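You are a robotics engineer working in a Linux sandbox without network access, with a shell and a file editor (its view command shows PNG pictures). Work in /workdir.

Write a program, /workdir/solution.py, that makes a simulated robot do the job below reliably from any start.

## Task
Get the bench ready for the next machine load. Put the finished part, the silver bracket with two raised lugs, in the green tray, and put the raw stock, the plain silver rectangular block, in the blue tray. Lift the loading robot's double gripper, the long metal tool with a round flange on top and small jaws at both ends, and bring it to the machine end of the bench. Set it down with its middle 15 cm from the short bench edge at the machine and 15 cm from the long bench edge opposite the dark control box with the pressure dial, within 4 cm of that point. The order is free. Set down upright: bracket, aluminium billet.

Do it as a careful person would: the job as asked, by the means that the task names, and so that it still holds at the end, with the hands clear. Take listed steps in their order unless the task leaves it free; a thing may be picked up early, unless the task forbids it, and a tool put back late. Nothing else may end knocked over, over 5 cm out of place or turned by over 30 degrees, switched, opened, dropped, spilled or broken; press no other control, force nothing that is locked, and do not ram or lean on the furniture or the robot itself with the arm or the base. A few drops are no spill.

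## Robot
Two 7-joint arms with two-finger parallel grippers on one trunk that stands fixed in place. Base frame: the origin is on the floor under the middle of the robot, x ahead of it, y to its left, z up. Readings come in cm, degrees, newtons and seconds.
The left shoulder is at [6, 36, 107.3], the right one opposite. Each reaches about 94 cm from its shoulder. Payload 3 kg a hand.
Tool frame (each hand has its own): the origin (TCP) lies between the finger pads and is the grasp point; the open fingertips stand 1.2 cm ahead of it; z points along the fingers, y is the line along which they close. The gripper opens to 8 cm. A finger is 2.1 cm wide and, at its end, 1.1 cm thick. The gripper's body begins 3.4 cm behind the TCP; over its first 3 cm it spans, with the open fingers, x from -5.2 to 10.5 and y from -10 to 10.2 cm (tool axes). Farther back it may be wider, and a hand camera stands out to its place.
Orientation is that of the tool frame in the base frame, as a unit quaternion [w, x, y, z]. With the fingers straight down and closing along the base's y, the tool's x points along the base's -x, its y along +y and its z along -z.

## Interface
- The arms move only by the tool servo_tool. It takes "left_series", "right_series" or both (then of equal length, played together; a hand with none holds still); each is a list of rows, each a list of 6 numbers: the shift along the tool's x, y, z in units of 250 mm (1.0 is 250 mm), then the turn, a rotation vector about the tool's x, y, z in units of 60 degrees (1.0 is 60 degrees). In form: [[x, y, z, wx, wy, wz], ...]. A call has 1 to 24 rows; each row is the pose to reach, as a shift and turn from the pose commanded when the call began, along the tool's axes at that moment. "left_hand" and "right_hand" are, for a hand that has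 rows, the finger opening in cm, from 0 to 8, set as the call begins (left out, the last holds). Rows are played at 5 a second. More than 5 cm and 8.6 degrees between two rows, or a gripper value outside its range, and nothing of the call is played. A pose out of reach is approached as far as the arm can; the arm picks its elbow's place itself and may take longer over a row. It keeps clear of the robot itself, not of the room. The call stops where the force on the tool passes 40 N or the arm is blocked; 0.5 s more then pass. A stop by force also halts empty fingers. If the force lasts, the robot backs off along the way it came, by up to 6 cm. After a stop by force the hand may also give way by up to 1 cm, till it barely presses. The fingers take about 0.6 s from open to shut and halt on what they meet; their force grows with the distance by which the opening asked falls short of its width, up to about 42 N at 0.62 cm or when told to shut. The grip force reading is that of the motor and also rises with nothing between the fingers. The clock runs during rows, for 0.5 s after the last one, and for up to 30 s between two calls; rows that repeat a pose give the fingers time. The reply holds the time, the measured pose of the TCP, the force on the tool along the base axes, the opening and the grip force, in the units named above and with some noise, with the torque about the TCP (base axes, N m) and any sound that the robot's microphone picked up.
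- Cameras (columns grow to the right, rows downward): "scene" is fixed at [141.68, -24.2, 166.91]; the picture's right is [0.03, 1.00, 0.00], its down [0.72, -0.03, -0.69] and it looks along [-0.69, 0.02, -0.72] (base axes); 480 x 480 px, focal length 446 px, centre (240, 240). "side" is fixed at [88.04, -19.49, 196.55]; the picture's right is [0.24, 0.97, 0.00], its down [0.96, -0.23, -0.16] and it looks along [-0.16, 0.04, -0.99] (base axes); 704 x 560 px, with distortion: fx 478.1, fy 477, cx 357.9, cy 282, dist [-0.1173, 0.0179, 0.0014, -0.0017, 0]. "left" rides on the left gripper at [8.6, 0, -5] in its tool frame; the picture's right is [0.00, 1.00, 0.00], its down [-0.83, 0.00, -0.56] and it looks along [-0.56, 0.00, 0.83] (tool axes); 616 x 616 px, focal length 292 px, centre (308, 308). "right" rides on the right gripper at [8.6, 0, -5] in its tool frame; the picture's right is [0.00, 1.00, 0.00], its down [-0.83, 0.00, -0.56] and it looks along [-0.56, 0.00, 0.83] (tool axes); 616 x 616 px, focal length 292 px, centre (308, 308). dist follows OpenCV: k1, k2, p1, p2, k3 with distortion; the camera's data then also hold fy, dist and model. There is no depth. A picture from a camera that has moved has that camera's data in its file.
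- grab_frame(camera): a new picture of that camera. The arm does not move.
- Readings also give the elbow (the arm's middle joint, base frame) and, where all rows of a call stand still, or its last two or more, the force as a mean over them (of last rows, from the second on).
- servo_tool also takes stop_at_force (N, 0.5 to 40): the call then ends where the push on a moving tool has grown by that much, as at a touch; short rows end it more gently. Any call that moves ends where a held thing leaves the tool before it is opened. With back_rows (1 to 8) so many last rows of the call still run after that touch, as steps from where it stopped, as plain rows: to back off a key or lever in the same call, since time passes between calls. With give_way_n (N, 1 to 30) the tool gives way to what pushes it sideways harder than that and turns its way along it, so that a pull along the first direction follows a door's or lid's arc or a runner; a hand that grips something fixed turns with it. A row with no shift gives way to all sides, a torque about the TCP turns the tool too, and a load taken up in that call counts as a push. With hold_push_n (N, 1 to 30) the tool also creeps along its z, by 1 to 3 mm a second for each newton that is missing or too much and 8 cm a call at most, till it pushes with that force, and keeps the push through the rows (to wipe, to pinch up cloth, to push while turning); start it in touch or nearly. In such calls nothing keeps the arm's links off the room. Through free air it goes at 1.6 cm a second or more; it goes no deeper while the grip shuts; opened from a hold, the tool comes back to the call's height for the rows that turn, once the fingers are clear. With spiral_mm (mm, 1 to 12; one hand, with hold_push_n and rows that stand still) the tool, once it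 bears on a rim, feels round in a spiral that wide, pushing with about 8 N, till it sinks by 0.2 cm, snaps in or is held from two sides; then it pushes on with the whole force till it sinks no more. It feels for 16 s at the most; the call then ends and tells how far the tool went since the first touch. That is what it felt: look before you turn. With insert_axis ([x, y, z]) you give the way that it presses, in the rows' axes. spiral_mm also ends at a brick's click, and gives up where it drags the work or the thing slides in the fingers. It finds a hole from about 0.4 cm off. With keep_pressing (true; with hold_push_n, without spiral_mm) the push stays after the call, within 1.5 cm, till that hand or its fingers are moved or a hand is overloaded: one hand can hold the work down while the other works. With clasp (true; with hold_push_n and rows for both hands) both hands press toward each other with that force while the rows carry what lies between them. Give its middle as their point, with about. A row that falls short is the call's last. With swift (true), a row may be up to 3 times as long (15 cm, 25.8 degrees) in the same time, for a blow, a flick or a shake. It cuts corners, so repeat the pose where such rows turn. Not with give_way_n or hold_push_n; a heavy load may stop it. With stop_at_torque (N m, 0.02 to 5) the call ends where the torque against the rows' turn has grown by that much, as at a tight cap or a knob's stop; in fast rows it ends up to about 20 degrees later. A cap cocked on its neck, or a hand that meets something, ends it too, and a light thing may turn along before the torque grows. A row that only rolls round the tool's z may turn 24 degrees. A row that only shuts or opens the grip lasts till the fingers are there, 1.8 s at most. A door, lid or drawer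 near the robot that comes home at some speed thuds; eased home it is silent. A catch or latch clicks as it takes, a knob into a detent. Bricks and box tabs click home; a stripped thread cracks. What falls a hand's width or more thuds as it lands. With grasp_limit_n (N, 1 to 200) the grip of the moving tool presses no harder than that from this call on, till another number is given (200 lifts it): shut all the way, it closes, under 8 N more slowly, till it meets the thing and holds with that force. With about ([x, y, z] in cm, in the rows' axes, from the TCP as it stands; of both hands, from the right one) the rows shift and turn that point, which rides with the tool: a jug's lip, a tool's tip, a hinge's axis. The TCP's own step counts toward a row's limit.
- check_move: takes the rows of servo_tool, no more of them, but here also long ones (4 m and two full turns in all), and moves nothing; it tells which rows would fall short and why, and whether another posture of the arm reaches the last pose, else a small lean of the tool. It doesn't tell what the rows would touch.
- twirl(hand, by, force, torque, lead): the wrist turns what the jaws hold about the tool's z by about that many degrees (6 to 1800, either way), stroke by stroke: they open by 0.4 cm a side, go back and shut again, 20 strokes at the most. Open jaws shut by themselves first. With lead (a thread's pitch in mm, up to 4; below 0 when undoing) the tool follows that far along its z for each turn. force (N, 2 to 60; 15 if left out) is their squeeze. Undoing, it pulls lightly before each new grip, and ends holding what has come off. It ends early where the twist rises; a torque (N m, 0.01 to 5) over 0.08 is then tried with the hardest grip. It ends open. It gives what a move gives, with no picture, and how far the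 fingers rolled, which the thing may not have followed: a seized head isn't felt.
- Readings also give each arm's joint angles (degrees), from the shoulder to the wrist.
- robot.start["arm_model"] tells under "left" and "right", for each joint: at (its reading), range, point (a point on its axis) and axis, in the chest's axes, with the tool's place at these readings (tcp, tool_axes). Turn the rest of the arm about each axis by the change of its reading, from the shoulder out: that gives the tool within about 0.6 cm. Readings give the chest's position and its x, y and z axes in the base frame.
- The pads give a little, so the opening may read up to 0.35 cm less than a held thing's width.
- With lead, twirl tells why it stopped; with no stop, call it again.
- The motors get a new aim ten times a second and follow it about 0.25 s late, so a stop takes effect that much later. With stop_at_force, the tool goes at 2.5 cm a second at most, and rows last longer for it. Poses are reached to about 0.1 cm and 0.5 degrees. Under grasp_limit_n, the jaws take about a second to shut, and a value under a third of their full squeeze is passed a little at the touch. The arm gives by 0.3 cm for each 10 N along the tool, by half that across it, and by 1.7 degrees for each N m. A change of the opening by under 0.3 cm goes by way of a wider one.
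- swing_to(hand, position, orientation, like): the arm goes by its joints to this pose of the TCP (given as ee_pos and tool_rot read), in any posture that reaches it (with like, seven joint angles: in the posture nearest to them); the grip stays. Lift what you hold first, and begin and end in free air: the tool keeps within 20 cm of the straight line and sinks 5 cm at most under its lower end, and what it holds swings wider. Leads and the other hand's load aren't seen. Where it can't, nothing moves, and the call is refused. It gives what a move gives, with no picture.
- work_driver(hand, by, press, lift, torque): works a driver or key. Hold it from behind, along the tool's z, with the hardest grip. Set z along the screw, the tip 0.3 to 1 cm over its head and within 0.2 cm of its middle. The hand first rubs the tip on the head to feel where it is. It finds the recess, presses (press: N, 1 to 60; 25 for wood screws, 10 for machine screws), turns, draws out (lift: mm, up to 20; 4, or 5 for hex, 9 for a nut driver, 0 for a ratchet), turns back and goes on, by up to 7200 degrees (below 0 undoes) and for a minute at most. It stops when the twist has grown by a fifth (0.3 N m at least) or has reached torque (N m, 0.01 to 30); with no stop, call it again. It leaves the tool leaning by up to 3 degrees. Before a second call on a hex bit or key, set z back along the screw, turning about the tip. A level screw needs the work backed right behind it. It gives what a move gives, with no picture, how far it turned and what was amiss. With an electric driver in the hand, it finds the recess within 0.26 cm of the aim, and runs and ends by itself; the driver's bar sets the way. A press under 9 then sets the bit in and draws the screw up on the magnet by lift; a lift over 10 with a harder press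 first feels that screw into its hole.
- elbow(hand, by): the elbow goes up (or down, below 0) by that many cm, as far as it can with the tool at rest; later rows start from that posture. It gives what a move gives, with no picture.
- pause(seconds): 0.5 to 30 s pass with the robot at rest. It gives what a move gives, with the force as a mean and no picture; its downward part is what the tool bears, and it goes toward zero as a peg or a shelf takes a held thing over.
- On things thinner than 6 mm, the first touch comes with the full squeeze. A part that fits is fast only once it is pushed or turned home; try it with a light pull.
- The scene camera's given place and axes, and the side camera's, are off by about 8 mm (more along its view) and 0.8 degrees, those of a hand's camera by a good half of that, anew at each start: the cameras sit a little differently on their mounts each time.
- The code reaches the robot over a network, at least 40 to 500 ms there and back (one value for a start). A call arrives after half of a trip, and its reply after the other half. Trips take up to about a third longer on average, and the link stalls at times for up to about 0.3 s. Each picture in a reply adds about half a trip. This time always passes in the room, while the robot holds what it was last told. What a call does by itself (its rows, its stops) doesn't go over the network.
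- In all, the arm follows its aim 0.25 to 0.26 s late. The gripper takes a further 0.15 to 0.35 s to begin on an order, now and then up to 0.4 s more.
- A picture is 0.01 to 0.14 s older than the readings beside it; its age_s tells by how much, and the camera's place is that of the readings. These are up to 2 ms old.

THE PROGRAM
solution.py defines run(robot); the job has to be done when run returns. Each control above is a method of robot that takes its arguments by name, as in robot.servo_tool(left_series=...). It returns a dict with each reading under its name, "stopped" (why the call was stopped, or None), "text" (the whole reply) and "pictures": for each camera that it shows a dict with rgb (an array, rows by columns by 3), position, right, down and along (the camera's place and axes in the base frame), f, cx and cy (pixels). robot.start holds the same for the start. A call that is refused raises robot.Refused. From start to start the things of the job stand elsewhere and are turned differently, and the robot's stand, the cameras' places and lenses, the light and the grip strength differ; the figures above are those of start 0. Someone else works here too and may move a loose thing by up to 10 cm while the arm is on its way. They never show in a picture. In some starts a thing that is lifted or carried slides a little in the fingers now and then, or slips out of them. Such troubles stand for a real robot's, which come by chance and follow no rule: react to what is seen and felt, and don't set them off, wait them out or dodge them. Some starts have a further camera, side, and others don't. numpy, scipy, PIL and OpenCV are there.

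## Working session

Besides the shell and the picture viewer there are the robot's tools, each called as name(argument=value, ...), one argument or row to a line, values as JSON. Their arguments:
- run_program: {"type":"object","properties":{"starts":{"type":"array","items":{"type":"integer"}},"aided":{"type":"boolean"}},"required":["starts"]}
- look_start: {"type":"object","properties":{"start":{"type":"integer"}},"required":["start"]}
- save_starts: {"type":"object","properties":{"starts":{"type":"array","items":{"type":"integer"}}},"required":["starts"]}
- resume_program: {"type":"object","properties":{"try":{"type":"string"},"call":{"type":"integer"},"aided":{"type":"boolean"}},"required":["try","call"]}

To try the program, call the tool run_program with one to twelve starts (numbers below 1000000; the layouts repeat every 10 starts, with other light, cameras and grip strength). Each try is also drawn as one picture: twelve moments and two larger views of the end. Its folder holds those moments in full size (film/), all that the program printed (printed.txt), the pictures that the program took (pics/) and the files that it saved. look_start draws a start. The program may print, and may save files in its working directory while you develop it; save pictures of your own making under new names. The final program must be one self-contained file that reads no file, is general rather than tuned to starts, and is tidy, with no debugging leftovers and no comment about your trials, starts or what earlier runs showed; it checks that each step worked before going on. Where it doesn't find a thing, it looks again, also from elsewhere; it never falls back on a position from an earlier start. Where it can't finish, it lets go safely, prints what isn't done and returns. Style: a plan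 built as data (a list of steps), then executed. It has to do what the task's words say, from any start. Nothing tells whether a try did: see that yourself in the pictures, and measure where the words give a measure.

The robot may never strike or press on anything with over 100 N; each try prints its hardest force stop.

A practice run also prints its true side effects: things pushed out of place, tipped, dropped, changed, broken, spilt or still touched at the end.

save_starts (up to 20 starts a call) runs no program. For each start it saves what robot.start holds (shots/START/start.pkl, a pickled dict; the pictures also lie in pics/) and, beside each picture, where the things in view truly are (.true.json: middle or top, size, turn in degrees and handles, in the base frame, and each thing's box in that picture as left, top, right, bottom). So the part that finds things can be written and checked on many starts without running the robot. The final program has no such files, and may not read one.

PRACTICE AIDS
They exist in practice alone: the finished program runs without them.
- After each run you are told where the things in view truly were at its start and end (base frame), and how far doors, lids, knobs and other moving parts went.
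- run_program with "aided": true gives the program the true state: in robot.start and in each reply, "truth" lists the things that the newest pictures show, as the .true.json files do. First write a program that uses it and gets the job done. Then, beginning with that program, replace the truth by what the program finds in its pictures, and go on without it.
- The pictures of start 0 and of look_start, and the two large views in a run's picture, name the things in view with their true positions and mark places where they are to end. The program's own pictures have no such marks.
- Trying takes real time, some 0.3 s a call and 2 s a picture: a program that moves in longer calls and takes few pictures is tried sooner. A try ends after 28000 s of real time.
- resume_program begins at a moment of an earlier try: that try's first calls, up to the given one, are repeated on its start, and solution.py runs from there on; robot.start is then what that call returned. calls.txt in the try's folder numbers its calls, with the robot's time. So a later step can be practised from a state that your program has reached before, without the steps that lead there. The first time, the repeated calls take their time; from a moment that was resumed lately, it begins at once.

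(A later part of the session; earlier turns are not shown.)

View /workdir/m_hand.png

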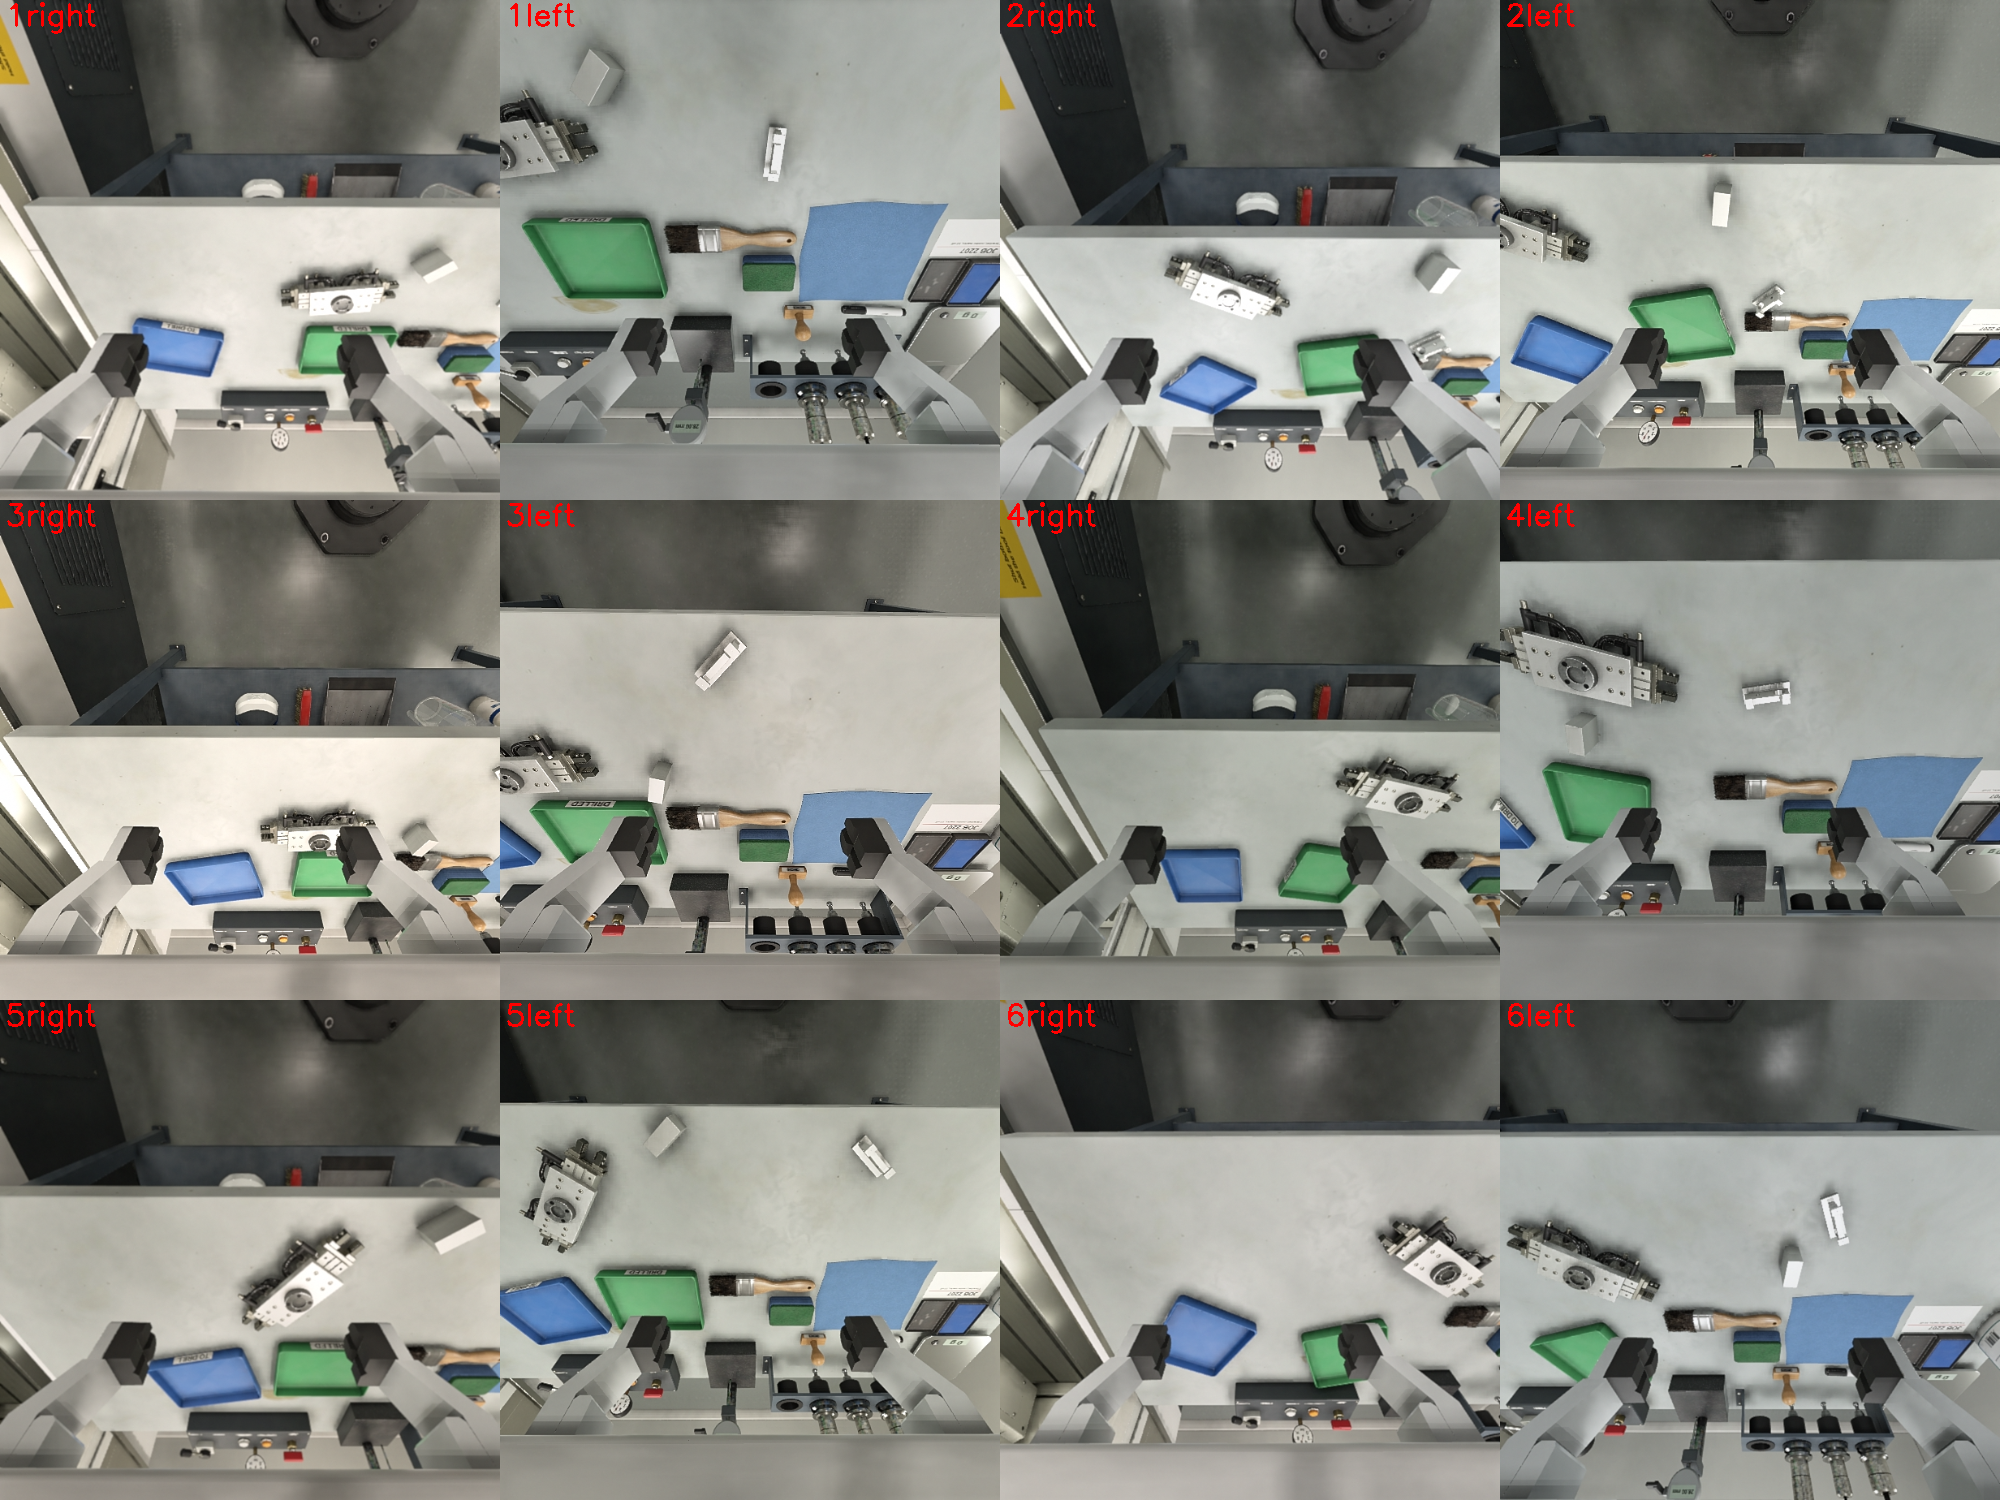

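```bash
mkdir -p /workdir/dev; cd /workdir; cat > dev/base.py <<'E'
import numpy as np, pickle
from scipy.spatial.transform import Rotation as Rot
def q2R(q): return Rot.from_quat([q[1],q[2],q[3],q[0]]).as_matrix()
def R2q(R):
    x,y,z,w=Rot.from_matrix(R).as_quat(); return [float(w),float(x),float(y),float(z)]
def down(yaw=0,tilt=0):
    # yaw: heading of the camera's view; tilt>0 leans the fingers toward the camera side (camera goes up)
    return Rot.from_euler('z',yaw,degrees=True).as_matrix()@np.diag([-1.,1,-1])@Rot.from_euler('y',tilt,degrees=True).as_matrix()
class B:
    def __init__(s,robot): s.r=robot; s.last=robot.start; s.log=[]
    def pose(s,h): return np.array(s.last[h+'_ee_pos']),q2R(s.last[h+'_tool_rot'])
    def move(s,h,p,R=None,step=3.0,turn=7.5,gap=None,**kw):
        for _ in range(10):
            p0,R0=s.pose(h)
            if R is None: R=R0
            d=R0.T@(np.array(p,float)-p0); w=Rot.from_matrix(R0.T@R).as_rotvec(degrees=True)
            n=int(max(1,np.ceil(np.linalg.norm(d)/step),np.ceil(np.linalg.norm(w)/turn)))
            rows=[[*(d*k/n/25),*(w*k/n/60)] for k in range(1,min(n,24)+1)]
            a={h+'_series':[[float(v) for v in r] for r in rows]}
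            if gap is not None: a[h+'_hand']=gap
            s.last=s.r.servo_tool(**a,**kw)
            if n<=24 or s.last['stopped']: break
        return s.last
    def grip(s,h,gap,n=5,**kw):
        s.last=s.r.servo_tool(**{h+'_series':[[0]*6]*n,h+'_hand':gap},**kw); return s.last
    def snap(s,cam,tag=''):
        r=s.r.grab_frame(camera=cam)
        s.log.append((tag,cam,r)); return r
    def save(s,name='log.pkl'): pickle.dump(s.log,open(name,'wb'))
E
cat dev/base.py > solution.py; cat >> solution.py <<'E'
def run(robot):
    b=B(robot)
    T={t['name']:t for t in robot.start['truth']}
    print(T.keys())
    for name,h in (('clamped bracket','left'),('aluminium billet','left'),('double gripper','right')):
        t=T[name]; c=np.array(t['centre'])
        base=(t['yaw']+45)%90-45
        for dy in (-90,0,90,45):
            up=9 if h=='left' else 12
            r=b.move(h,c+[0,0,up],down(base+dy))
            print(name,dy,r[h+'_ee_pos'],r[h+'_joint angles'],r['stopped'],r['t'],list(r['pictures']))
            r=b.snap(h,name)
        if name=='aluminium billet': b.move(h,[50,35,112],down(0))
    print(r['text']); print(r.keys())
    print(b.last['text'])
    b.snap('scene');b.snap('side')
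    b.save()
E
```

```text
(no output)
```

run_program(
  starts=[0],
  aided=true,
)

```text
start 0: the program ran to its end; ended at 43 s after 27 calls; force stops 0; side effects: none; picture: runs/002_start0/film.png
truly, at the start (base frame, cm): clamped bracket middle [62.6, 8.9, 86.8], turned -99.0 degrees; out tray top [79.7, -15.4, 85.4], turned -87.0 degrees; aluminium billet middle [68.7, 15.9, 87.0], turned 56.0 degrees; tray top [91.4, -53.8, 85.4], turned -110.0 degrees; double gripper middle [59.0, -28.5, 87.3], turned -109.0 degrees; loading bench top top [84.0, -5.0, 85.0], turned -180.0 degrees; second gripper left jaw middle [55.9, -37.6, 86.3], slid to 0.0 (shut 0.0, open 0.5); second gripper right jaw middle [58.6, -38.5, 86.3], slid to 0.0 (shut 0.0, open 0.5); first gripper left jaw middle [62.2, -19.5, 86.3], slid to 0.0 (shut 0.0, open 0.5); first gripper right jaw middle [64.9, -20.4, 86.3], slid to 0.0 (shut 0.0, open 0.5); chip brush middle [80.5, 6.2, 85.8], turned -90.0 degrees
truly, at the end (base frame, cm): clamped bracket middle [62.6, 8.9, 86.8], turned -99.0 degrees; out tray top [79.7, -15.4, 85.4], turned -87.0 degrees; aluminium billet middle [68.7, 15.9, 87.0], turned 56.0 degrees; tray top [91.4, -53.8, 85.4], turned -110.0 degrees; double gripper middle [59.0, -28.5, 87.3], turned -109.0 degrees; loading bench top top [84.0, -5.0, 85.0], turned -180.0 degrees; first gripper left jaw middle [62.2, -19.5, 86.3], slid to 0.0 (shut 0.0, open 0.5); second gripper left jaw middle [55.9, -37.6, 86.3], slid to 0.0 (shut 0.0, open 0.5); first gripper right jaw middle [64.9, -20.4, 86.3], slid to 0.0 (shut 0.0, open 0.5); second gripper right jaw middle [58.6, -38.5, 86.3], slid to 0.0 (shut 0.0, open 0.5); finished parts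 tray middle [79.7, -15.4, 86.2], turned -87.0 degrees; chip brush middle [80.5, 6.2, 85.8], turned -90.0 degrees; job card middle [81.0, 49.0, 85.0], turned -90.0 degrees; blank parts tray middle [91.4, -53.8, 86.2], turned -110.0 degrees; cleaning cloth middle [85.3, 30.3, 85.1]; spray bottle trigger middle [86.7, 60.5, 107.5], turned to -0.0 degrees (shut 0.0, open 20.0)
truly, parts that move: second gripper left jaw slides from 0 (shut) to 5 (open) mm: 0 at the start, 0 to 0 on the way, 0 at the end; second gripper right jaw slides from 0 (shut) to 5 (open) mm: 0 at the start, 0 to 0 on the way, 0 at the end; first gripper left jaw slides from 0 (shut) to 5 (open) mm: 0 at the start, 0 to 0 on the way, 0 at the end; first gripper right jaw slides from 0 (shut) to 5 (open) mm: 0 at the start, 0 to 0 on the way, 0 at the end; spray bottle trigger turns from 0 (shut) to 20 (open) degrees: -0 at the start, -0 to -0 on the way, -0 at the end
dict_keys(['clamped bracket', 'out tray', 'aluminium billet', 'tray', 'double gripper', 'loading bench top', 'second gripper left jaw', 'second gripper right jaw', 'first gripper left jaw', 'first gripper right jaw', 'chip brush'])
clamped bracket -90 [62.66, 8.75, 95.71] [21.0, 20.9, 5.1, 107.7, -2.5, 51.6, -72.0] None 3.4 []
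clamped bracket 0 [62.54, 9.1, 95.87] [31.1, 20.2, -6.2, 108.6, 2.9, 51.2, 15.0] None 7.0 []
clamped bracket 90 [62.56, 8.95, 95.76] [44.4, 21.8, -20.5, 108.0, 9.5, 52.1, 100.3] None 10.4 []
clamped bracket 45 [62.65, 8.82, 95.82] [37.8, 21.2, -13.3, 107.7, 6.3, 51.9, 57.2] None 12.5 []
aluminium billet -90 [68.64, 15.85, 96.01] [11.8, 25.5, 6.9, 100.3, -4.0, 54.5, -103.6] None 17.9 []
aluminium billet 0 [68.68, 15.93, 95.99] [22.6, 25.3, -5.5, 100.5, 3.2, 54.0, -17.9] None 21.2 []
aluminium billet 90 [68.78, 16.02, 96.05] [35.5, 26.9, -20.4, 99.7, 11.0, 55.4, 66.9] None 24.5 []
aluminium billet 45 [68.66, 15.76, 96.11] [29.2, 25.9, -12.8, 100.0, 6.6, 54.9, 24.5] None 26.8 []
double gripper -90 [58.94, -28.53, 99.22] [-11.7, 3.5, 19.9, 126.9, -1.5, 50.0, 118.1] None 33.6 []
double gripper 0 [59.03, -28.52, 99.42] [-13.1, 3.5, 21.3, 126.5, -1.4, 50.4, 27.8] None 36.9 []
double gripper 90 [59.02, -28.43, 99.26] [-14.4, 3.5, 22.8, 126.9, -2.3, 49.7, -61.1] None 40.3 []
double gripper 45 [58.99, -28.45, 99.35] [-12.6, 3.3, 20.8, 127.0, -1.1, 49.6, -17.0] None 42.4 []
taken
dict_keys(['stopped', 'text', 'taken', 'truth', 'pictures'])
t: 42.4
left_ee_pos: [49.85, 35.16, 111.81]
left_tool_rot: [-0.001, 0.0, 1.0, -0.004]
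left_ft_force: [-0.3, 0.4, -1.4]
left_ft_torque: [0.02, -0.04, 0.0]
left_finger_gap: 8.0
left_gripper_force: 0.0
left_joint angles: [23.7, -22.2, -20.4, 133.4, -7.8, 67.8, 7.7]
left_elbow: [2.99, 40.87, 139.52]
right_ee_pos: [58.99, -28.45, 99.35]
right_tool_rot: [0.003, -0.223, 0.975, 0.003]
right_ft_force: [0.7, 0.0, 0.0]
right_ft_torque: [0.03, 0.01, 0.0]
right_finger_gap: 8.0
right_gripper_force: 0.1
right_joint angles: [-12.6, 3.3, 20.8, 127.0, -1.1, 49.6, -17.0]
right_elbow: [15.71, -35.07, 138.41]
right joints allow a turn about the tool's z of: [130.0, -190.0]
chest position: [-0.02, -0.0, 107.3]
chest axes: [[1.0, 0.0001, 0.0], [-0.0001, 1.0, 0.0], [0.0, 0.0, 1.0]]
```

```bash
cd /workdir; ls runs/002_start0 runs/002_start0/pics; cat runs/002_start0/calls.txt | head -5; python3 -c "
import pickle,cv2,numpy as np
L=pickle.load(open('runs/002_start0/log.pkl','rb'))
ims=[cv2.resize(r['pictures'][c]['rgb'][130:430,158:458,::-1],(500,500),interpolation=cv2.INTER_CUBIC) for t,c,r in L[:8]]
ims+=[cv2.resize(r['pictures'][c]['rgb'][50:450,108:508,::-1],(500,500),interpolation=cv2.INTER_CUBIC) for t,c,r in L[8:12]]
cv2.imwrite('v.png',np.vstack([np.hstack(ims[i:i+4]) for i in range(0,12,4)]))
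"
```

```text
runs/002_start0:
calls.txt
film
film.png
log.pkl
pics
printed.txt
solution.py

runs/002_start0/pics:
000_left.json
000_left.png
000_right.json
000_right.png
000_scene.json
000_scene.png
000_side.json
000_side.png
002_left.json
002_left.png
005_left.json
005_left.png
007_left.json
007_left.png
010_left.json
010_left.png
013_left.json
013_left.png
015_left.json
015_left.png
018_left.json
018_left.png
020_left.json
020_left.png
024_right.json
024_right.png
027_right.json
027_right.png
029_right.json
029_right.png
032_right.json
032_right.png
033_scene.json
033_scene.png
034_side.json
034_side.png
1 3.4 s servo_tool
2 3.6 s grab_frame
3 7.0 s servo_tool
4 7.2 s grab_frame
5 10.4 s servo_tool
```

View /workdir/v.png

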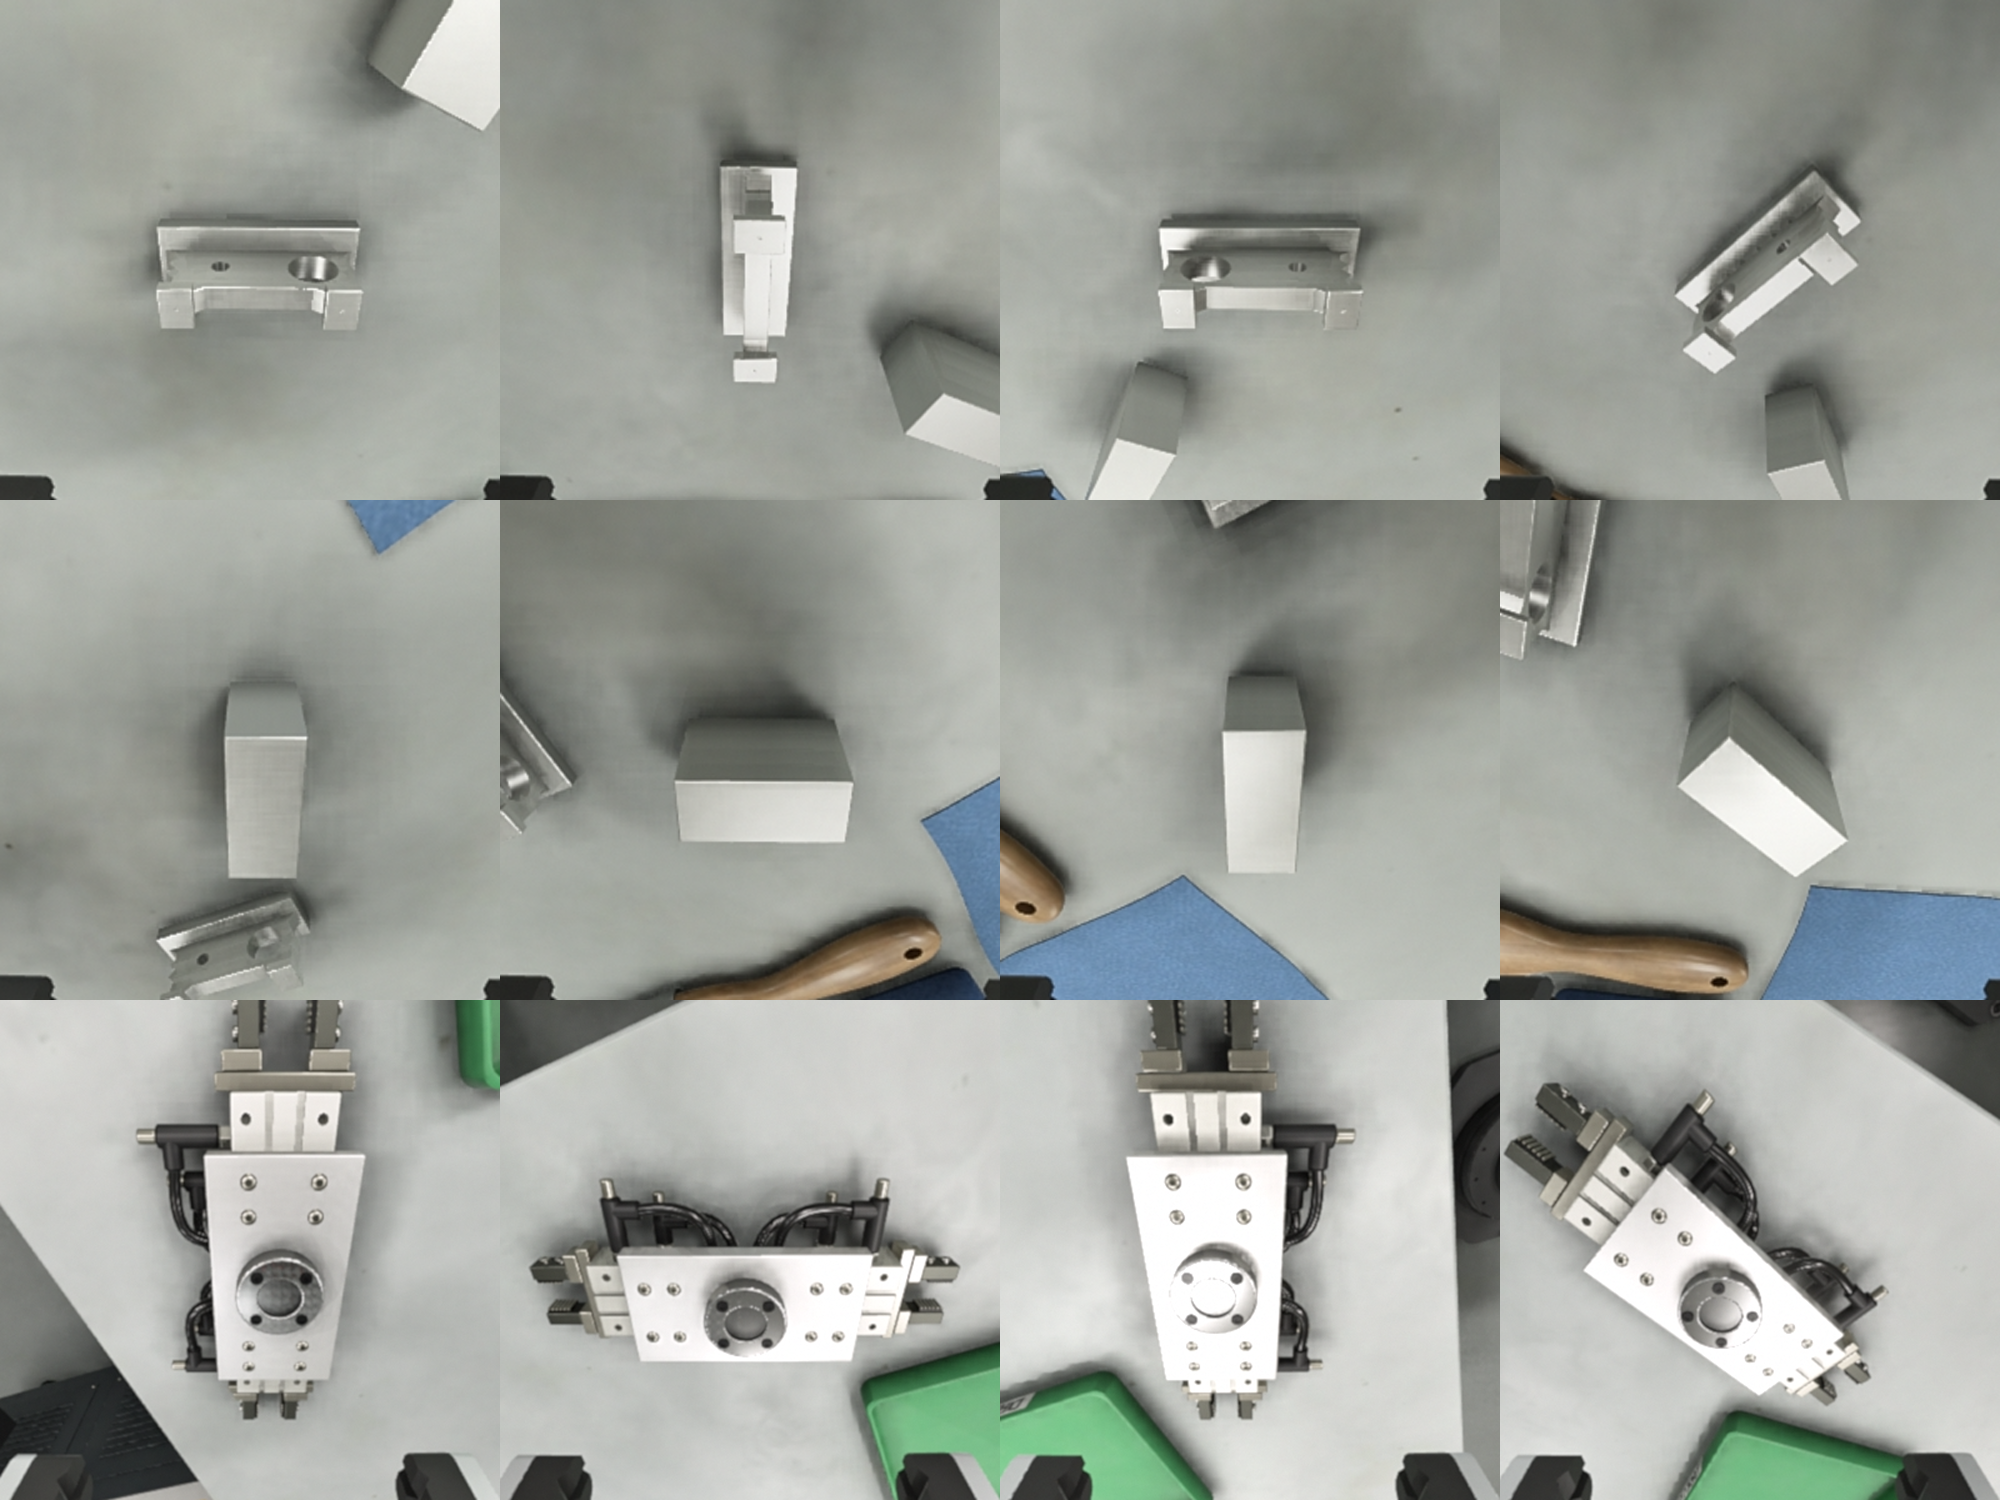

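```bash
cd /workdir; cat dev/base.py > solution.py; cat >> solution.py <<'E'
def run(robot):
    b=B(robot)
    T={t['name']:t for t in robot.start['truth']}
    def aim(h,c,yaw,tilt,dist,tag):
        R=down(yaw,tilt); al=R@[-.5628,0,.8266]
        cam=np.array(c)-al*dist; p=cam-R@[8.6,0,-5]
        r=b.move(h,p,R); b.grip(h,8,2)
        print(tag,yaw,tilt,np.round(p,1),r[h+'_ee_pos'],r[h+'_joint angles'],r['stopped'])
        b.snap(h,tag)
    c=np.array(T['clamped bracket']['centre']); y=T['clamped bracket']['yaw']
    for yaw,tilt,d in ((y-90,0,40),(y-90,0,20),(y-90,-30,20),(y-180,-25,20),(y-180,20,22),(y-270,20,25),(y,-20,22),(y,0,35)):
        aim('left',c,yaw,tilt,d,'bracket')
    b.move('left',[50,40,112],down(0))
    c=np.array(T['double gripper']['centre']); y=T['double gripper']['yaw']
    for yaw,tilt,d in ((y+90,0,40),(y+90,-30,25),(y+90,25,25),(y+180,-25,27),(y+180,20,30),(y+270,0,25),(y+180,0,40)):
        aim('right',c,yaw,tilt,d,'dg')
    b.move('right',[60,-15,105],down(0))
    b.move('left',[58,15,108],down(-90,-30)); b.grip('left',8,2); b.snap('left','hand')
    b.move('right',[60,-15,105],down(90)); b.grip('right',2,5); b.snap('left','hand')
    print(robot.check_move(right_series=[[0,0,0,0,0,0],[-3,0,0,0,0,0],[0,0,0,0,0,-4]]))
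    b.save()
E
```

```text
(no output)
```

run_program(
  starts=[1],
  aided=true,
)

```text
start 1: the program ran to its end; ended at 71 s after 54 calls; force stops 0; side effects: none; picture: runs/003_start1/film.png
truly, at the start (base frame, cm): clamped bracket middle [66.6, 18.1, 86.8], turned 84.0 degrees; out tray top [85.0, -12.0, 85.4], turned 180.0 degrees; aluminium billet middle [58.1, -2.7, 87.0], turned -46.0 degrees; tray top [84.7, -52.2, 85.4], turned 164.0 degrees; double gripper middle [64.3, -17.7, 87.3], turned -84.0 degrees; loading bench top top [84.0, 0.0, 85.0], turned 180.0 degrees; chip brush middle [80.5, 11.2, 85.8], turned -90.0 degrees; sponge middle [87.5, 18.0, 86.6]; first gripper right jaw middle [66.1, -7.8, 86.3], slid to 0.0 (shut 0.0, open 0.5); first gripper left jaw middle [63.2, -8.2, 86.3], slid to 0.0 (shut 0.0, open 0.5); second gripper left jaw middle [65.3, -27.2, 86.3], slid to 0.0 (shut 0.0, open 0.5); cleaning cloth middle [85.3, 35.2, 85.1]; second gripper right jaw middle [68.2, -26.9, 86.3], slid to 0.0 (shut 0.0, open 0.5); gauge lift lever middle [104.5, -0.8, 104.2], turned to -0.0 degrees (shut 0.0, open 55.0); rubber stamp middle [99.0, 25.0, 88.9], turned -90.0 degrees; finished parts tray middle [85.0, -12.0, 86.2], turned 180.0 degrees
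truly, at the end (base frame, cm): clamped bracket middle [66.6, 18.1, 86.8], turned 84.0 degrees; out tray top [85.0, -12.0, 85.4], turned 180.0 degrees; aluminium billet middle [58.1, -2.7, 87.0], turned -46.0 degrees; tray top [84.7, -52.2, 85.4], turned 164.0 degrees; double gripper middle [64.3, -17.7, 87.3], turned -84.0 degrees; loading bench top top [84.0, 0.0, 85.0], turned 180.0 degrees; chip brush middle [80.5, 11.2, 85.8], turned -90.0 degrees; first gripper left jaw middle [63.2, -8.2, 86.3], slid to 0.0 (shut 0.0, open 0.5); first gripper right jaw middle [66.1, -7.8, 86.3], slid to 0.0 (shut 0.0, open 0.5); second gripper left jaw middle [65.3, -27.2, 86.3], slid to 0.0 (shut 0.0, open 0.5); second gripper right jaw middle [68.2, -26.9, 86.3], slid to 0.0 (shut 0.0, open 0.5); sponge middle [87.5, 18.0, 86.6]; finished parts tray middle [85.0, -12.0, 86.2], turned 180.0 degrees; cleaning cloth middle [85.3, 35.2, 85.1]; rubber stamp middle [99.0, 25.0, 88.9], turned -90.0 degrees; gauge lift lever middle [104.5, -0.8, 104.2], turned to -0.0 degrees (shut 0.0, open 55.0)
truly, parts that move: first gripper right jaw slides from 0 (shut) to 5 (open) mm: 0 at the start, 0 to 0 on the way, 0 at the end; first gripper left jaw slides from 0 (shut) to 5 (open) mm: 0 at the start, 0 to 0 on the way, 0 at the end; second gripper left jaw slides from 0 (shut) to 5 (open) mm: 0 at the start, 0 to 0 on the way, 0 at the end; second gripper right jaw slides from 0 (shut) to 5 (open) mm: 0 at the start, 0 to 0 on the way, 0 at the end; gauge lift lever turns from 0 (shut) to 55 (open) degrees: -0 at the start, -0 to -0 on the way, -0 at the end
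last pose)', 'right hand would fall short': 'row 2, 3 (row 2: the arm would meet the other arm; short by 65.6 cm and 0.0 degrees; another posture of the arm reaches the last pose)', 'truth': [{'name': 'clamped bracket', 'centre': [66.6, 18.1, 86.8], 'size': [2.4, 6.6, 3.6], 'yaw': 84.0, 'tilt': 0, 'foot_top_z': [85.0, 88.6]}, {'name': 'out tray', 'top': [85.0, -12.0, 85.4], 'size': [16.3, 19.3], 'yaw': 180.0}, {'name': 'aluminium billet', 'centre': [58.1, -2.7, 87.0], 'size': [5.0, 2.2, 4.0], 'yaw': -46.0, 'tilt': 0, 'foot_top_z': [85.0, 89.0]}, {'name': 'tray', 'top': [84.7, -52.2, 85.4], 'size': [16.3, 19.3], 'yaw': 164.0}, {'name': 'double gripper', 'centre': [64.3, -17.7, 87.3], 'size': [16.8, 9.1, 4.6], 'yaw': -84.0, 'tilt': 0, 'foot_top_z': [85.0, 89.6]}, {'name': 'loading bench top', 'top': [84.0, 0.0, 85.0], 'size': [70.0, 138.0], 'yaw': 180.0}, {'name': 'chip brush', 'centre': [80.5, 11.2, 85.8], 'size': [22.0, 5.1, 1.7], 'yaw': -90.0, 'tilt': 0, 'foot_top_z': [85.0, 86.7], 'handles': [[80.5, 17.6, 85.8]]}, {'name': 'first gripper left jaw', 'centre': [63.2, -8.2, 86.3], 'moves': 'slides', 'axis': [0.99, 0.11, 0.0], 'now': 0.0, 'shut_open': [0.0, 0.5]}, {'name': 'first gripper right jaw', 'centre': [66.1, -7.8, 86.3], 'moves': 'slides', 'axis': [-0.99, -0.11, 0.0], 'now': 0.0, 'shut_open': [0.0, 0.5]}, {'name': 'second gripper left jaw', 'centre': [65.3, -27.2, 86.3], 'moves': 'slides', 'axis': [0.99, 0.11, 0.0], 'now': 0.0, 'shut_open': [0.0, 0.5]}, {'name': 'second gripper right jaw', 'centre': [68.2, -26.9, 86.3], 'moves': 'slides', 'axis': [-0.99, -0.11, 0.0], 'now': 0.0, 'shut_open': [0.0, 0.5]}, {'name': 'sponge', 'centre': [87.5, 18.0, 86.6], 'corners': [[84.5, 13.5, 87.9], [90.5, 13.5, 85.3], [90.5, 22.4, 85.3], [84.5, 22.4, 85.3]], 'top_z': 88.2}, {'name':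 'finished parts tray', 'centre': [85.0, -12.0, 86.2], 'size': [17.0, 20.0, 2.4], 'yaw': 180.0, 'tilt': 0, 'foot_top_z': [85.0, 87.4]}, {'name': 'cleaning cloth', 'centre': [85.3, 35.2, 85.1], 'corners': [[74.9, 24.3, 85.1], [96.7, 24.9, 85.1], [96.2, 46.9, 85.1], [74.4, 46.3, 85.1]], 'top_z': 85.3}, {'name': 'rubber stamp', 'centre': [99.0, 25.0, 88.9], 'size': [6.2, 3.2, 7.8], 'yaw': -90.0, 'tilt': 0, 'foot_top_z': [85.0, 92.8], 'handles': [[99.0, 25.0, 91.1]]}, {'name': 'gauge lift lever', 'centre': [104.5, -0.8, 104.2], 'handles': [[103.5, -1.2, 104.2]], 'moves': 'turns', 'axis': [0.0, 1.0, 0.0], 'pivot': [107.6, -0.5, 104.2], 'now': -0.0, 'shut_open': [0.0, 55.0]}], 'pictures': {}}
```

```bash
cd /workdir; cut -c1-520 runs/003_start1/printed.txt | tail -16; python3 -c "
import pickle,cv2,numpy as np
L=pickle.load(open('runs/003_start1/log.pkl','rb'))
ims=[cv2.resize(L[i][2]['pictures'][L[i][1]]['rgb'][233:383,208:408,::-1],(600,450),interpolation=cv2.INTER_CUBIC) for i in (2,3,5)]
ims+=[cv2.resize(L[i][2]['pictures'][L[i][1]]['rgb'][188:428,148:468,::-1],(600,450),interpolation=cv2.INTER_CUBIC) for i in (9,11,13,10)]
ims+=[cv2.resize(L[i][2]['pictures'][L[i][1]]['rgb'][20:320,108:508,::-1],(600,450),interpolation=cv2.INTER_CUBIC) for i in (15,16)]
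cv2.imwrite('v.png',np.vstack([np.hstack(ims[i:i+3]) for i in range(0,9,3)]))
"
```

```text
bracket -6.0 0 [ 52.8  19.6 114.9] [52.85, 19.6, 114.81] [13.9, -11.7, 4.9, 120.2, 1.2, 71.2, 12.8] None
bracket -6.0 0 [64.  18.4 98.3] [63.89, 18.21, 98.28] [13.1, 15.4, 4.2, 111.7, -1.8, 53.3, 12.2] None
bracket -6.0 -30 [58.6 18.9 95.5] [58.57, 18.93, 95.56] [19.8, 5.0, -6.7, 141.8, -41.8, 4.4, 48.3] None
bracket -96.0 -25 [67.4 25.3 96.1] [67.43, 25.47, 96.09] [-39.2, 28.9, 47.9, 109.7, 5.0, 50.3, -94.5] None
bracket -96.0 20 [ 66.5  17.1 100.5] [66.38, 17.15, 100.62] [-6.4, 25.0, 33.7, 98.1, -33.9, 71.8, -56.5] None
bracket -186.0 20 [ 66.4  18.1 103.4] [66.38, 18.15, 103.32] [-33.5, 13.0, 51.7, 119.8, -24.9, 34.2, -151.9] None
bracket 84.0 -20 [65.8 10.1 97.9] [65.78, 10.61, 98.19] [-26.4, 77.6, 95.3, 89.4, -87.6, 110.7, -208.7] None
bracket 84.0 0 [ 65.4   7.1 110.7] [65.75, 10.58, 98.53] [-26.5, 78.5, 96.5, 89.5, -88.4, 111.5, -208.7] None
dg 6.0 0 [ 50.5 -19.2 115.4] [50.4, -19.08, 115.29] [9.0, -15.5, 10.7, 123.0, 2.9, 72.4, 12.4] None
dg 6.0 -30 [ 51.8 -19.   98.1] [52.0, -19.14, 98.24] [-8.3, -9.6, 25.9, 154.6, -26.0, 5.0, 37.7] None
dg 6.0 25 [ 66.  -17.5 103.8] [65.97, -17.4, 103.68] [5.2, 34.0, 14.8, 73.4, -2.3, 98.1, 13.4] None
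dg 96.0 -25 [ 65.7 -30.9 100.2] [65.65, -31.05, 100.52] [-25.4, 15.7, 25.6, 111.0, 21.1, 59.3, -108.2] None
dg 96.0 20 [ 64.4 -18.7 108.7] [64.45, -18.58, 108.4] [-0.9, 14.9, 25.9, 98.6, -26.3, 76.4, -63.0] None
dg 186.0 0 [ 69.7 -17.1 103. ] [69.61, -17.13, 103.04] [-14.4, 26.5, 36.9, 94.0, -17.1, 65.3, -159.3] None
dg 96.0 0 [ 65.8 -31.5 115.4] [65.87, -31.63, 115.55] [-19.1, 7.4, 24.8, 97.4, -3.0, 75.7, -89.6] None
{'stopped': None, 'text': 'right hand would fall short: row 2, 3 (row 2: the arm would meet the other arm; short by 65.6 cm and 0.0 degrees; another posture of the arm reaches the last pose)', 'right hand would fall short': 'row 2, 3 (row 2: the arm would meet the other arm; short by 65.6 cm and 0.0 degrees; another posture of the arm reaches the last pose)', 'truth': [{'name': 'clamped bracket', 'centre': [66.6, 18.1, 86.8], 'size': [2.4, 6.6, 3.6], 'yaw': 84.0, 'tilt': 0, 'foot_top_z': [85.0, 88.6]}, {'name': 'ou
```

View /workdir/v.png

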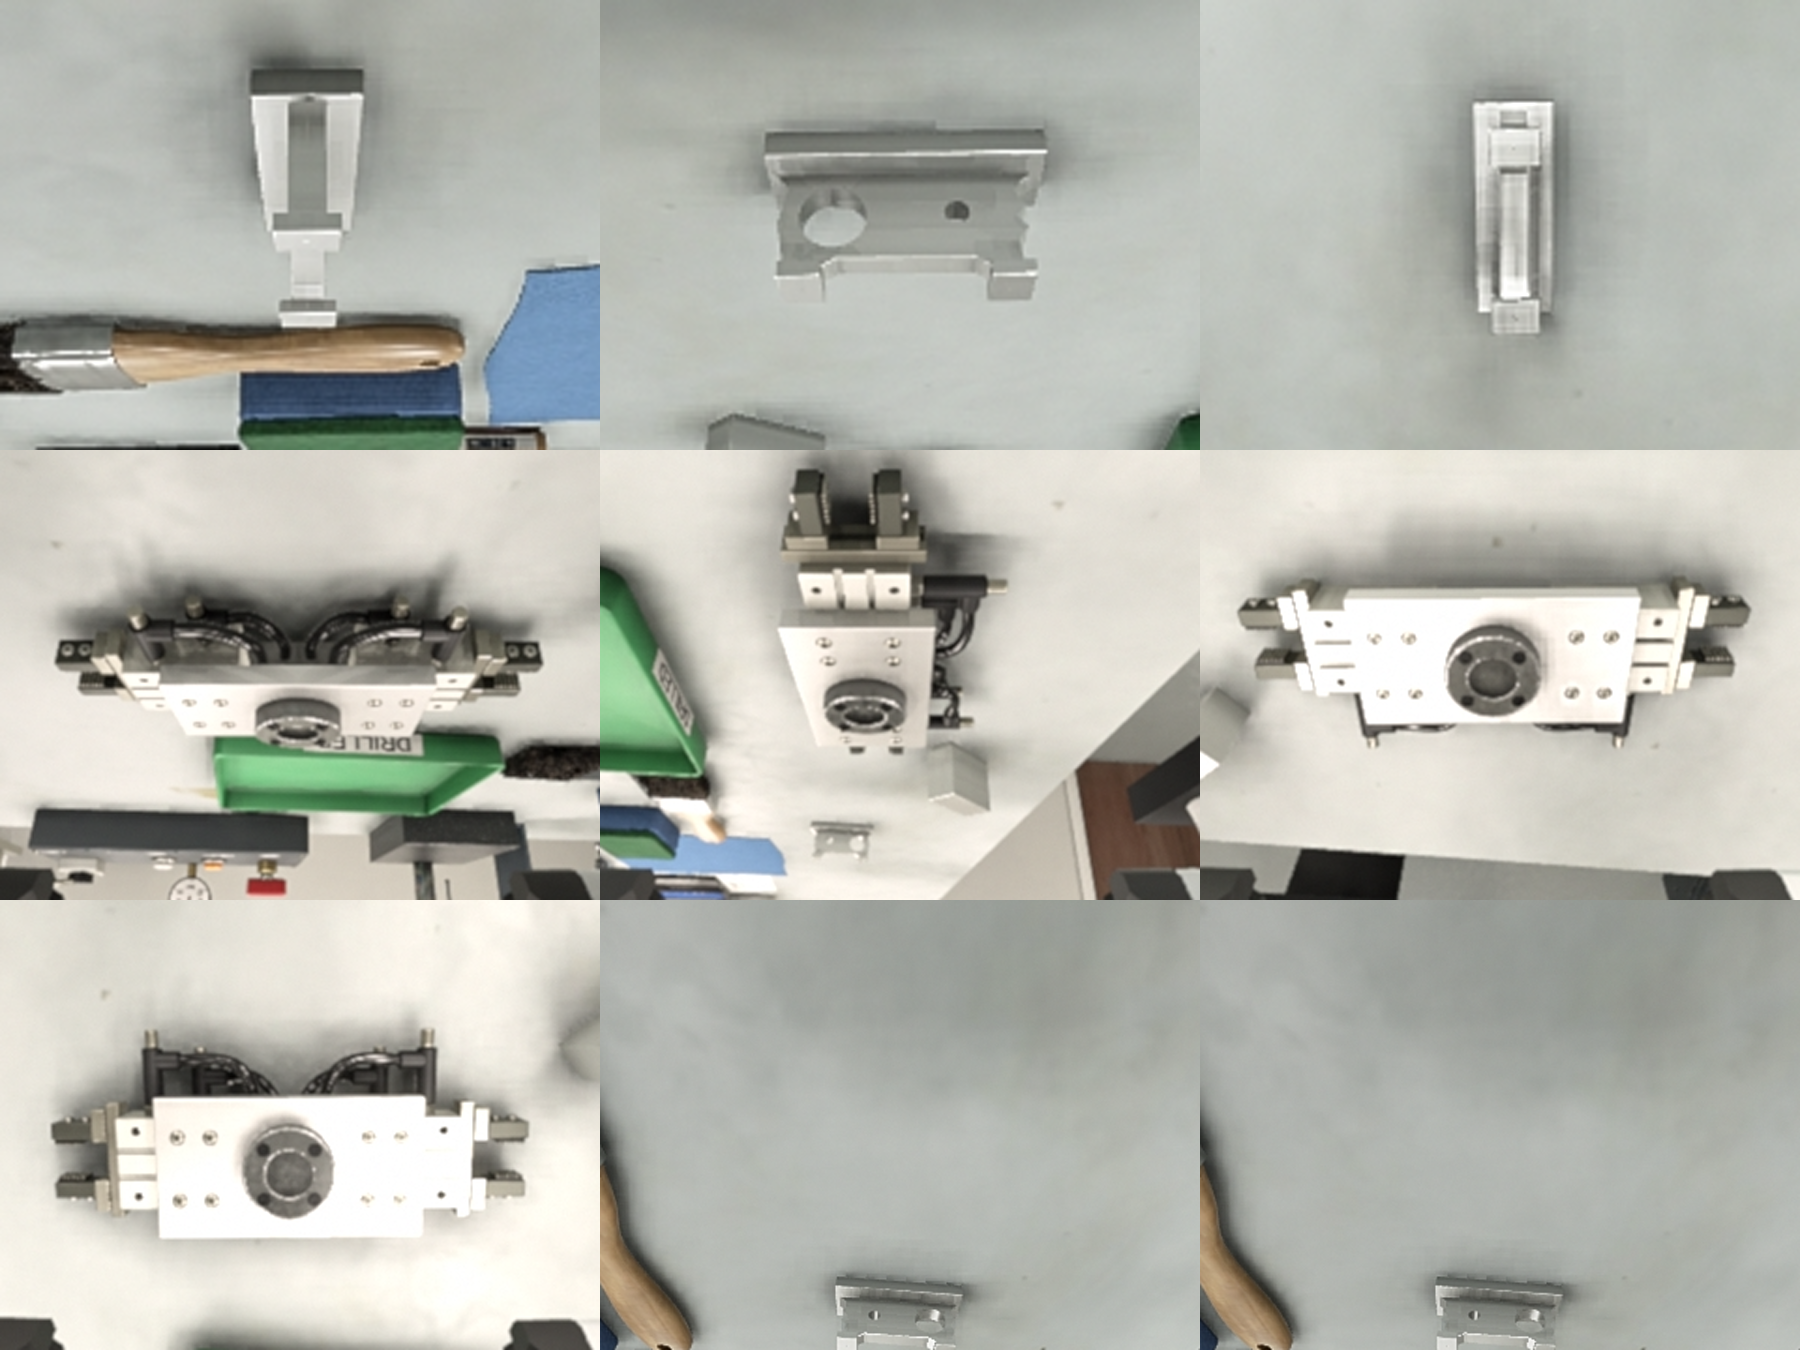

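```bash
cd /workdir; cat > dev/cal0.py <<'E'
import numpy as np,cv2,pickle,sys,itertools
from scipy.spatial.transform import Rotation as Rot
from scipy.optimize import least_squares
class V:
    def __init__(s,p):
        s.rgb=p['rgb']; s.R0=np.array([p['right'],p['down'],p['along']]).T; s.p0=np.array(p['position']); s.f=p['f']; s.c=np.array([p['cx'],p['cy']]); s.R=s.R0; s.p=s.p0
    def fix(s,d): s.R=s.R0@Rot.from_rotvec(d[3:],degrees=True).as_matrix(); s.p=s.p0+s.R0@d[:3]
    def rays(s,uv): 
        r=np.c_[(uv+.5-s.c)/s.f,np.ones(len(uv))]@s.R.T; return r/np.linalg.norm(r,axis=1)[:,None]
    def proj(s,P):
        q=(P-s.p)@s.R; return q[...,:2]/q[...,2:]*s.f+s.c-.5
def calib(vs,verbose=True):
    sift=cv2.SIFT_create(contrastThreshold=.02,enable_precise_upscale=True)
    F=[]
    for v in vs:
        m=np.full((616,616),255,np.uint8); m[400:,:215]=0; m[400:,400:]=0; m[535:]=0
        k,d=sift.detectAndCompute(cv2.cvtColor(v.rgb,cv2.COLOR_RGB2GRAY),m); F.append((np.array([a.pt for a in k]),d))
    M=[]
    for i,j in itertools.combinations(range(len(vs)),2):
        if np.linalg.norm(vs[i].p-vs[j].p)<3: continue
        ms=[a for a,b in cv2.BFMatcher().knnMatch(F[i][1],F[j][1],k=2) if a.distance<.75*b.distance]
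        if len(ms)>5: M.append((i,j,F[i][0][[a.queryIdx for a in ms]],F[j][0][[a.trainIdx for a in ms]]))
    def res(d):
        for v in vs: v.fix(d)
        out=[]
        for i,j,a,b in M:
            ra,rb=vs[i].rays(a),vs[j].rays(b); t=vs[j].p-vs[i].p
            na,nb=np.cross(t,ra),np.cross(t,rb)
            out.append(292*(na*rb).sum(1)/np.sqrt((na**2).sum(1)+(nb**2).sum(1)))
        return np.concatenate(out+[d/.5*.3])
    d=np.zeros(6)
    for sc in (3,1,.4):
        r=least_squares(res,d,loss='cauchy',f_scale=sc); d=r.x
    e=res(d)
    if verbose: print('n',len(e),'inl',(abs(e)<1).sum(),'before',(abs(res(d*0))<1).sum(),'med',np.median(abs(e[abs(e)<1])).round(2),d.round(2),np.sqrt(np.diag(np.linalg.inv(r.jac.T@r.jac))).round(3)*.3)
    res(d); return d
if __name__=='__main__':
  for f in sys.argv[1:]:
    L=pickle.load(open(f,'rb'))
    for h in ('left','right'):
        vs=[V(r['pictures'][c]) for t,c,r in L if c==h]
        calib(vs); calib(vs[::2]); calib(vs[1::2])
E
time python3 dev/cal0.py runs/002_start0/log.pkl runs/003_start1/log.pkl
```

```text
n 563 inl 94 before 39 med 0.19 [-0.36  0.1   0.38 -0.16 -0.   -0.43] [0.0144 0.342  0.5019 0.0678 0.0411 0.0552]
n 117 inl 17 before 7 med 0.24 [-3.38  0.73  0.26  9.7   7.15  0.49] [0.0483 0.4371 0.6249 0.0777 0.0957 0.1422]
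n 145 inl 46 before 30 med 0.16 [-0.44  0.35  0.16  0.03  0.17 -0.47] [0.0402 0.3369 0.4857 0.1296 0.0885 0.081 ]
n 212 inl 62 before 22 med 0.25 [ 0.   -0.02 -0.17 -0.59  0.56  0.54] [0.1917 0.4413 0.5178 0.1938 0.714  1.0449]
n 53 inl 14 before 7 med 0.15 [-0.12 -0.01 -0.01  1.4   0.76  0.28] [0.1143 0.5001 0.5001 0.51   0.4194 0.6357]
n 57 inl 33 before 12 med 0.17 [-0.13  0.01  0.01 -0.88  0.98  0.28] [0.1185 0.4992 0.4998 0.2382 0.4497 0.6342]
n 832 inl 110 before 59 med 0.2 [-0.32 -0.48 -0.62 -0.73 -0.27  0.58] [0.012  0.0231 0.1137 0.0513 0.0279 0.0516]
n 163 inl 31 before 27 med 0.18 [ 0.03 -1.25 -0.88 -0.89 -0.02  0.34] [0.0624 0.0765 0.1617 0.0891 0.1029 0.1269]
n 192 inl 25 before 11 med 0.17 [-2.46 -1.99  6.67 -5.65  4.96  0.69] [0.0627 0.0333 0.1965 0.0978 0.1449 0.1143]
n 582 inl 119 before 89 med 0.23 [ 0.36 -0.13  0.2   0.   -0.21  0.07] [0.0315 0.0537 0.1317 0.0609 0.054  0.09  ]
n 201 inl 69 before 53 med 0.23 [ 0.41 -0.16  0.07 -0.07 -0.31  0.24] [0.0441 0.0921 0.2448 0.0933 0.0603 0.1209]
n 81 inl 11 before 7 med 0.04 [ 0.73 -1.26  0.01 -3.26 -2.25 -0.05] [0.2328 0.138  0.4992 0.087  0.5442 0.3135]
real	0m12.664s
user	0m13.722s
sys	0m1.813s
```

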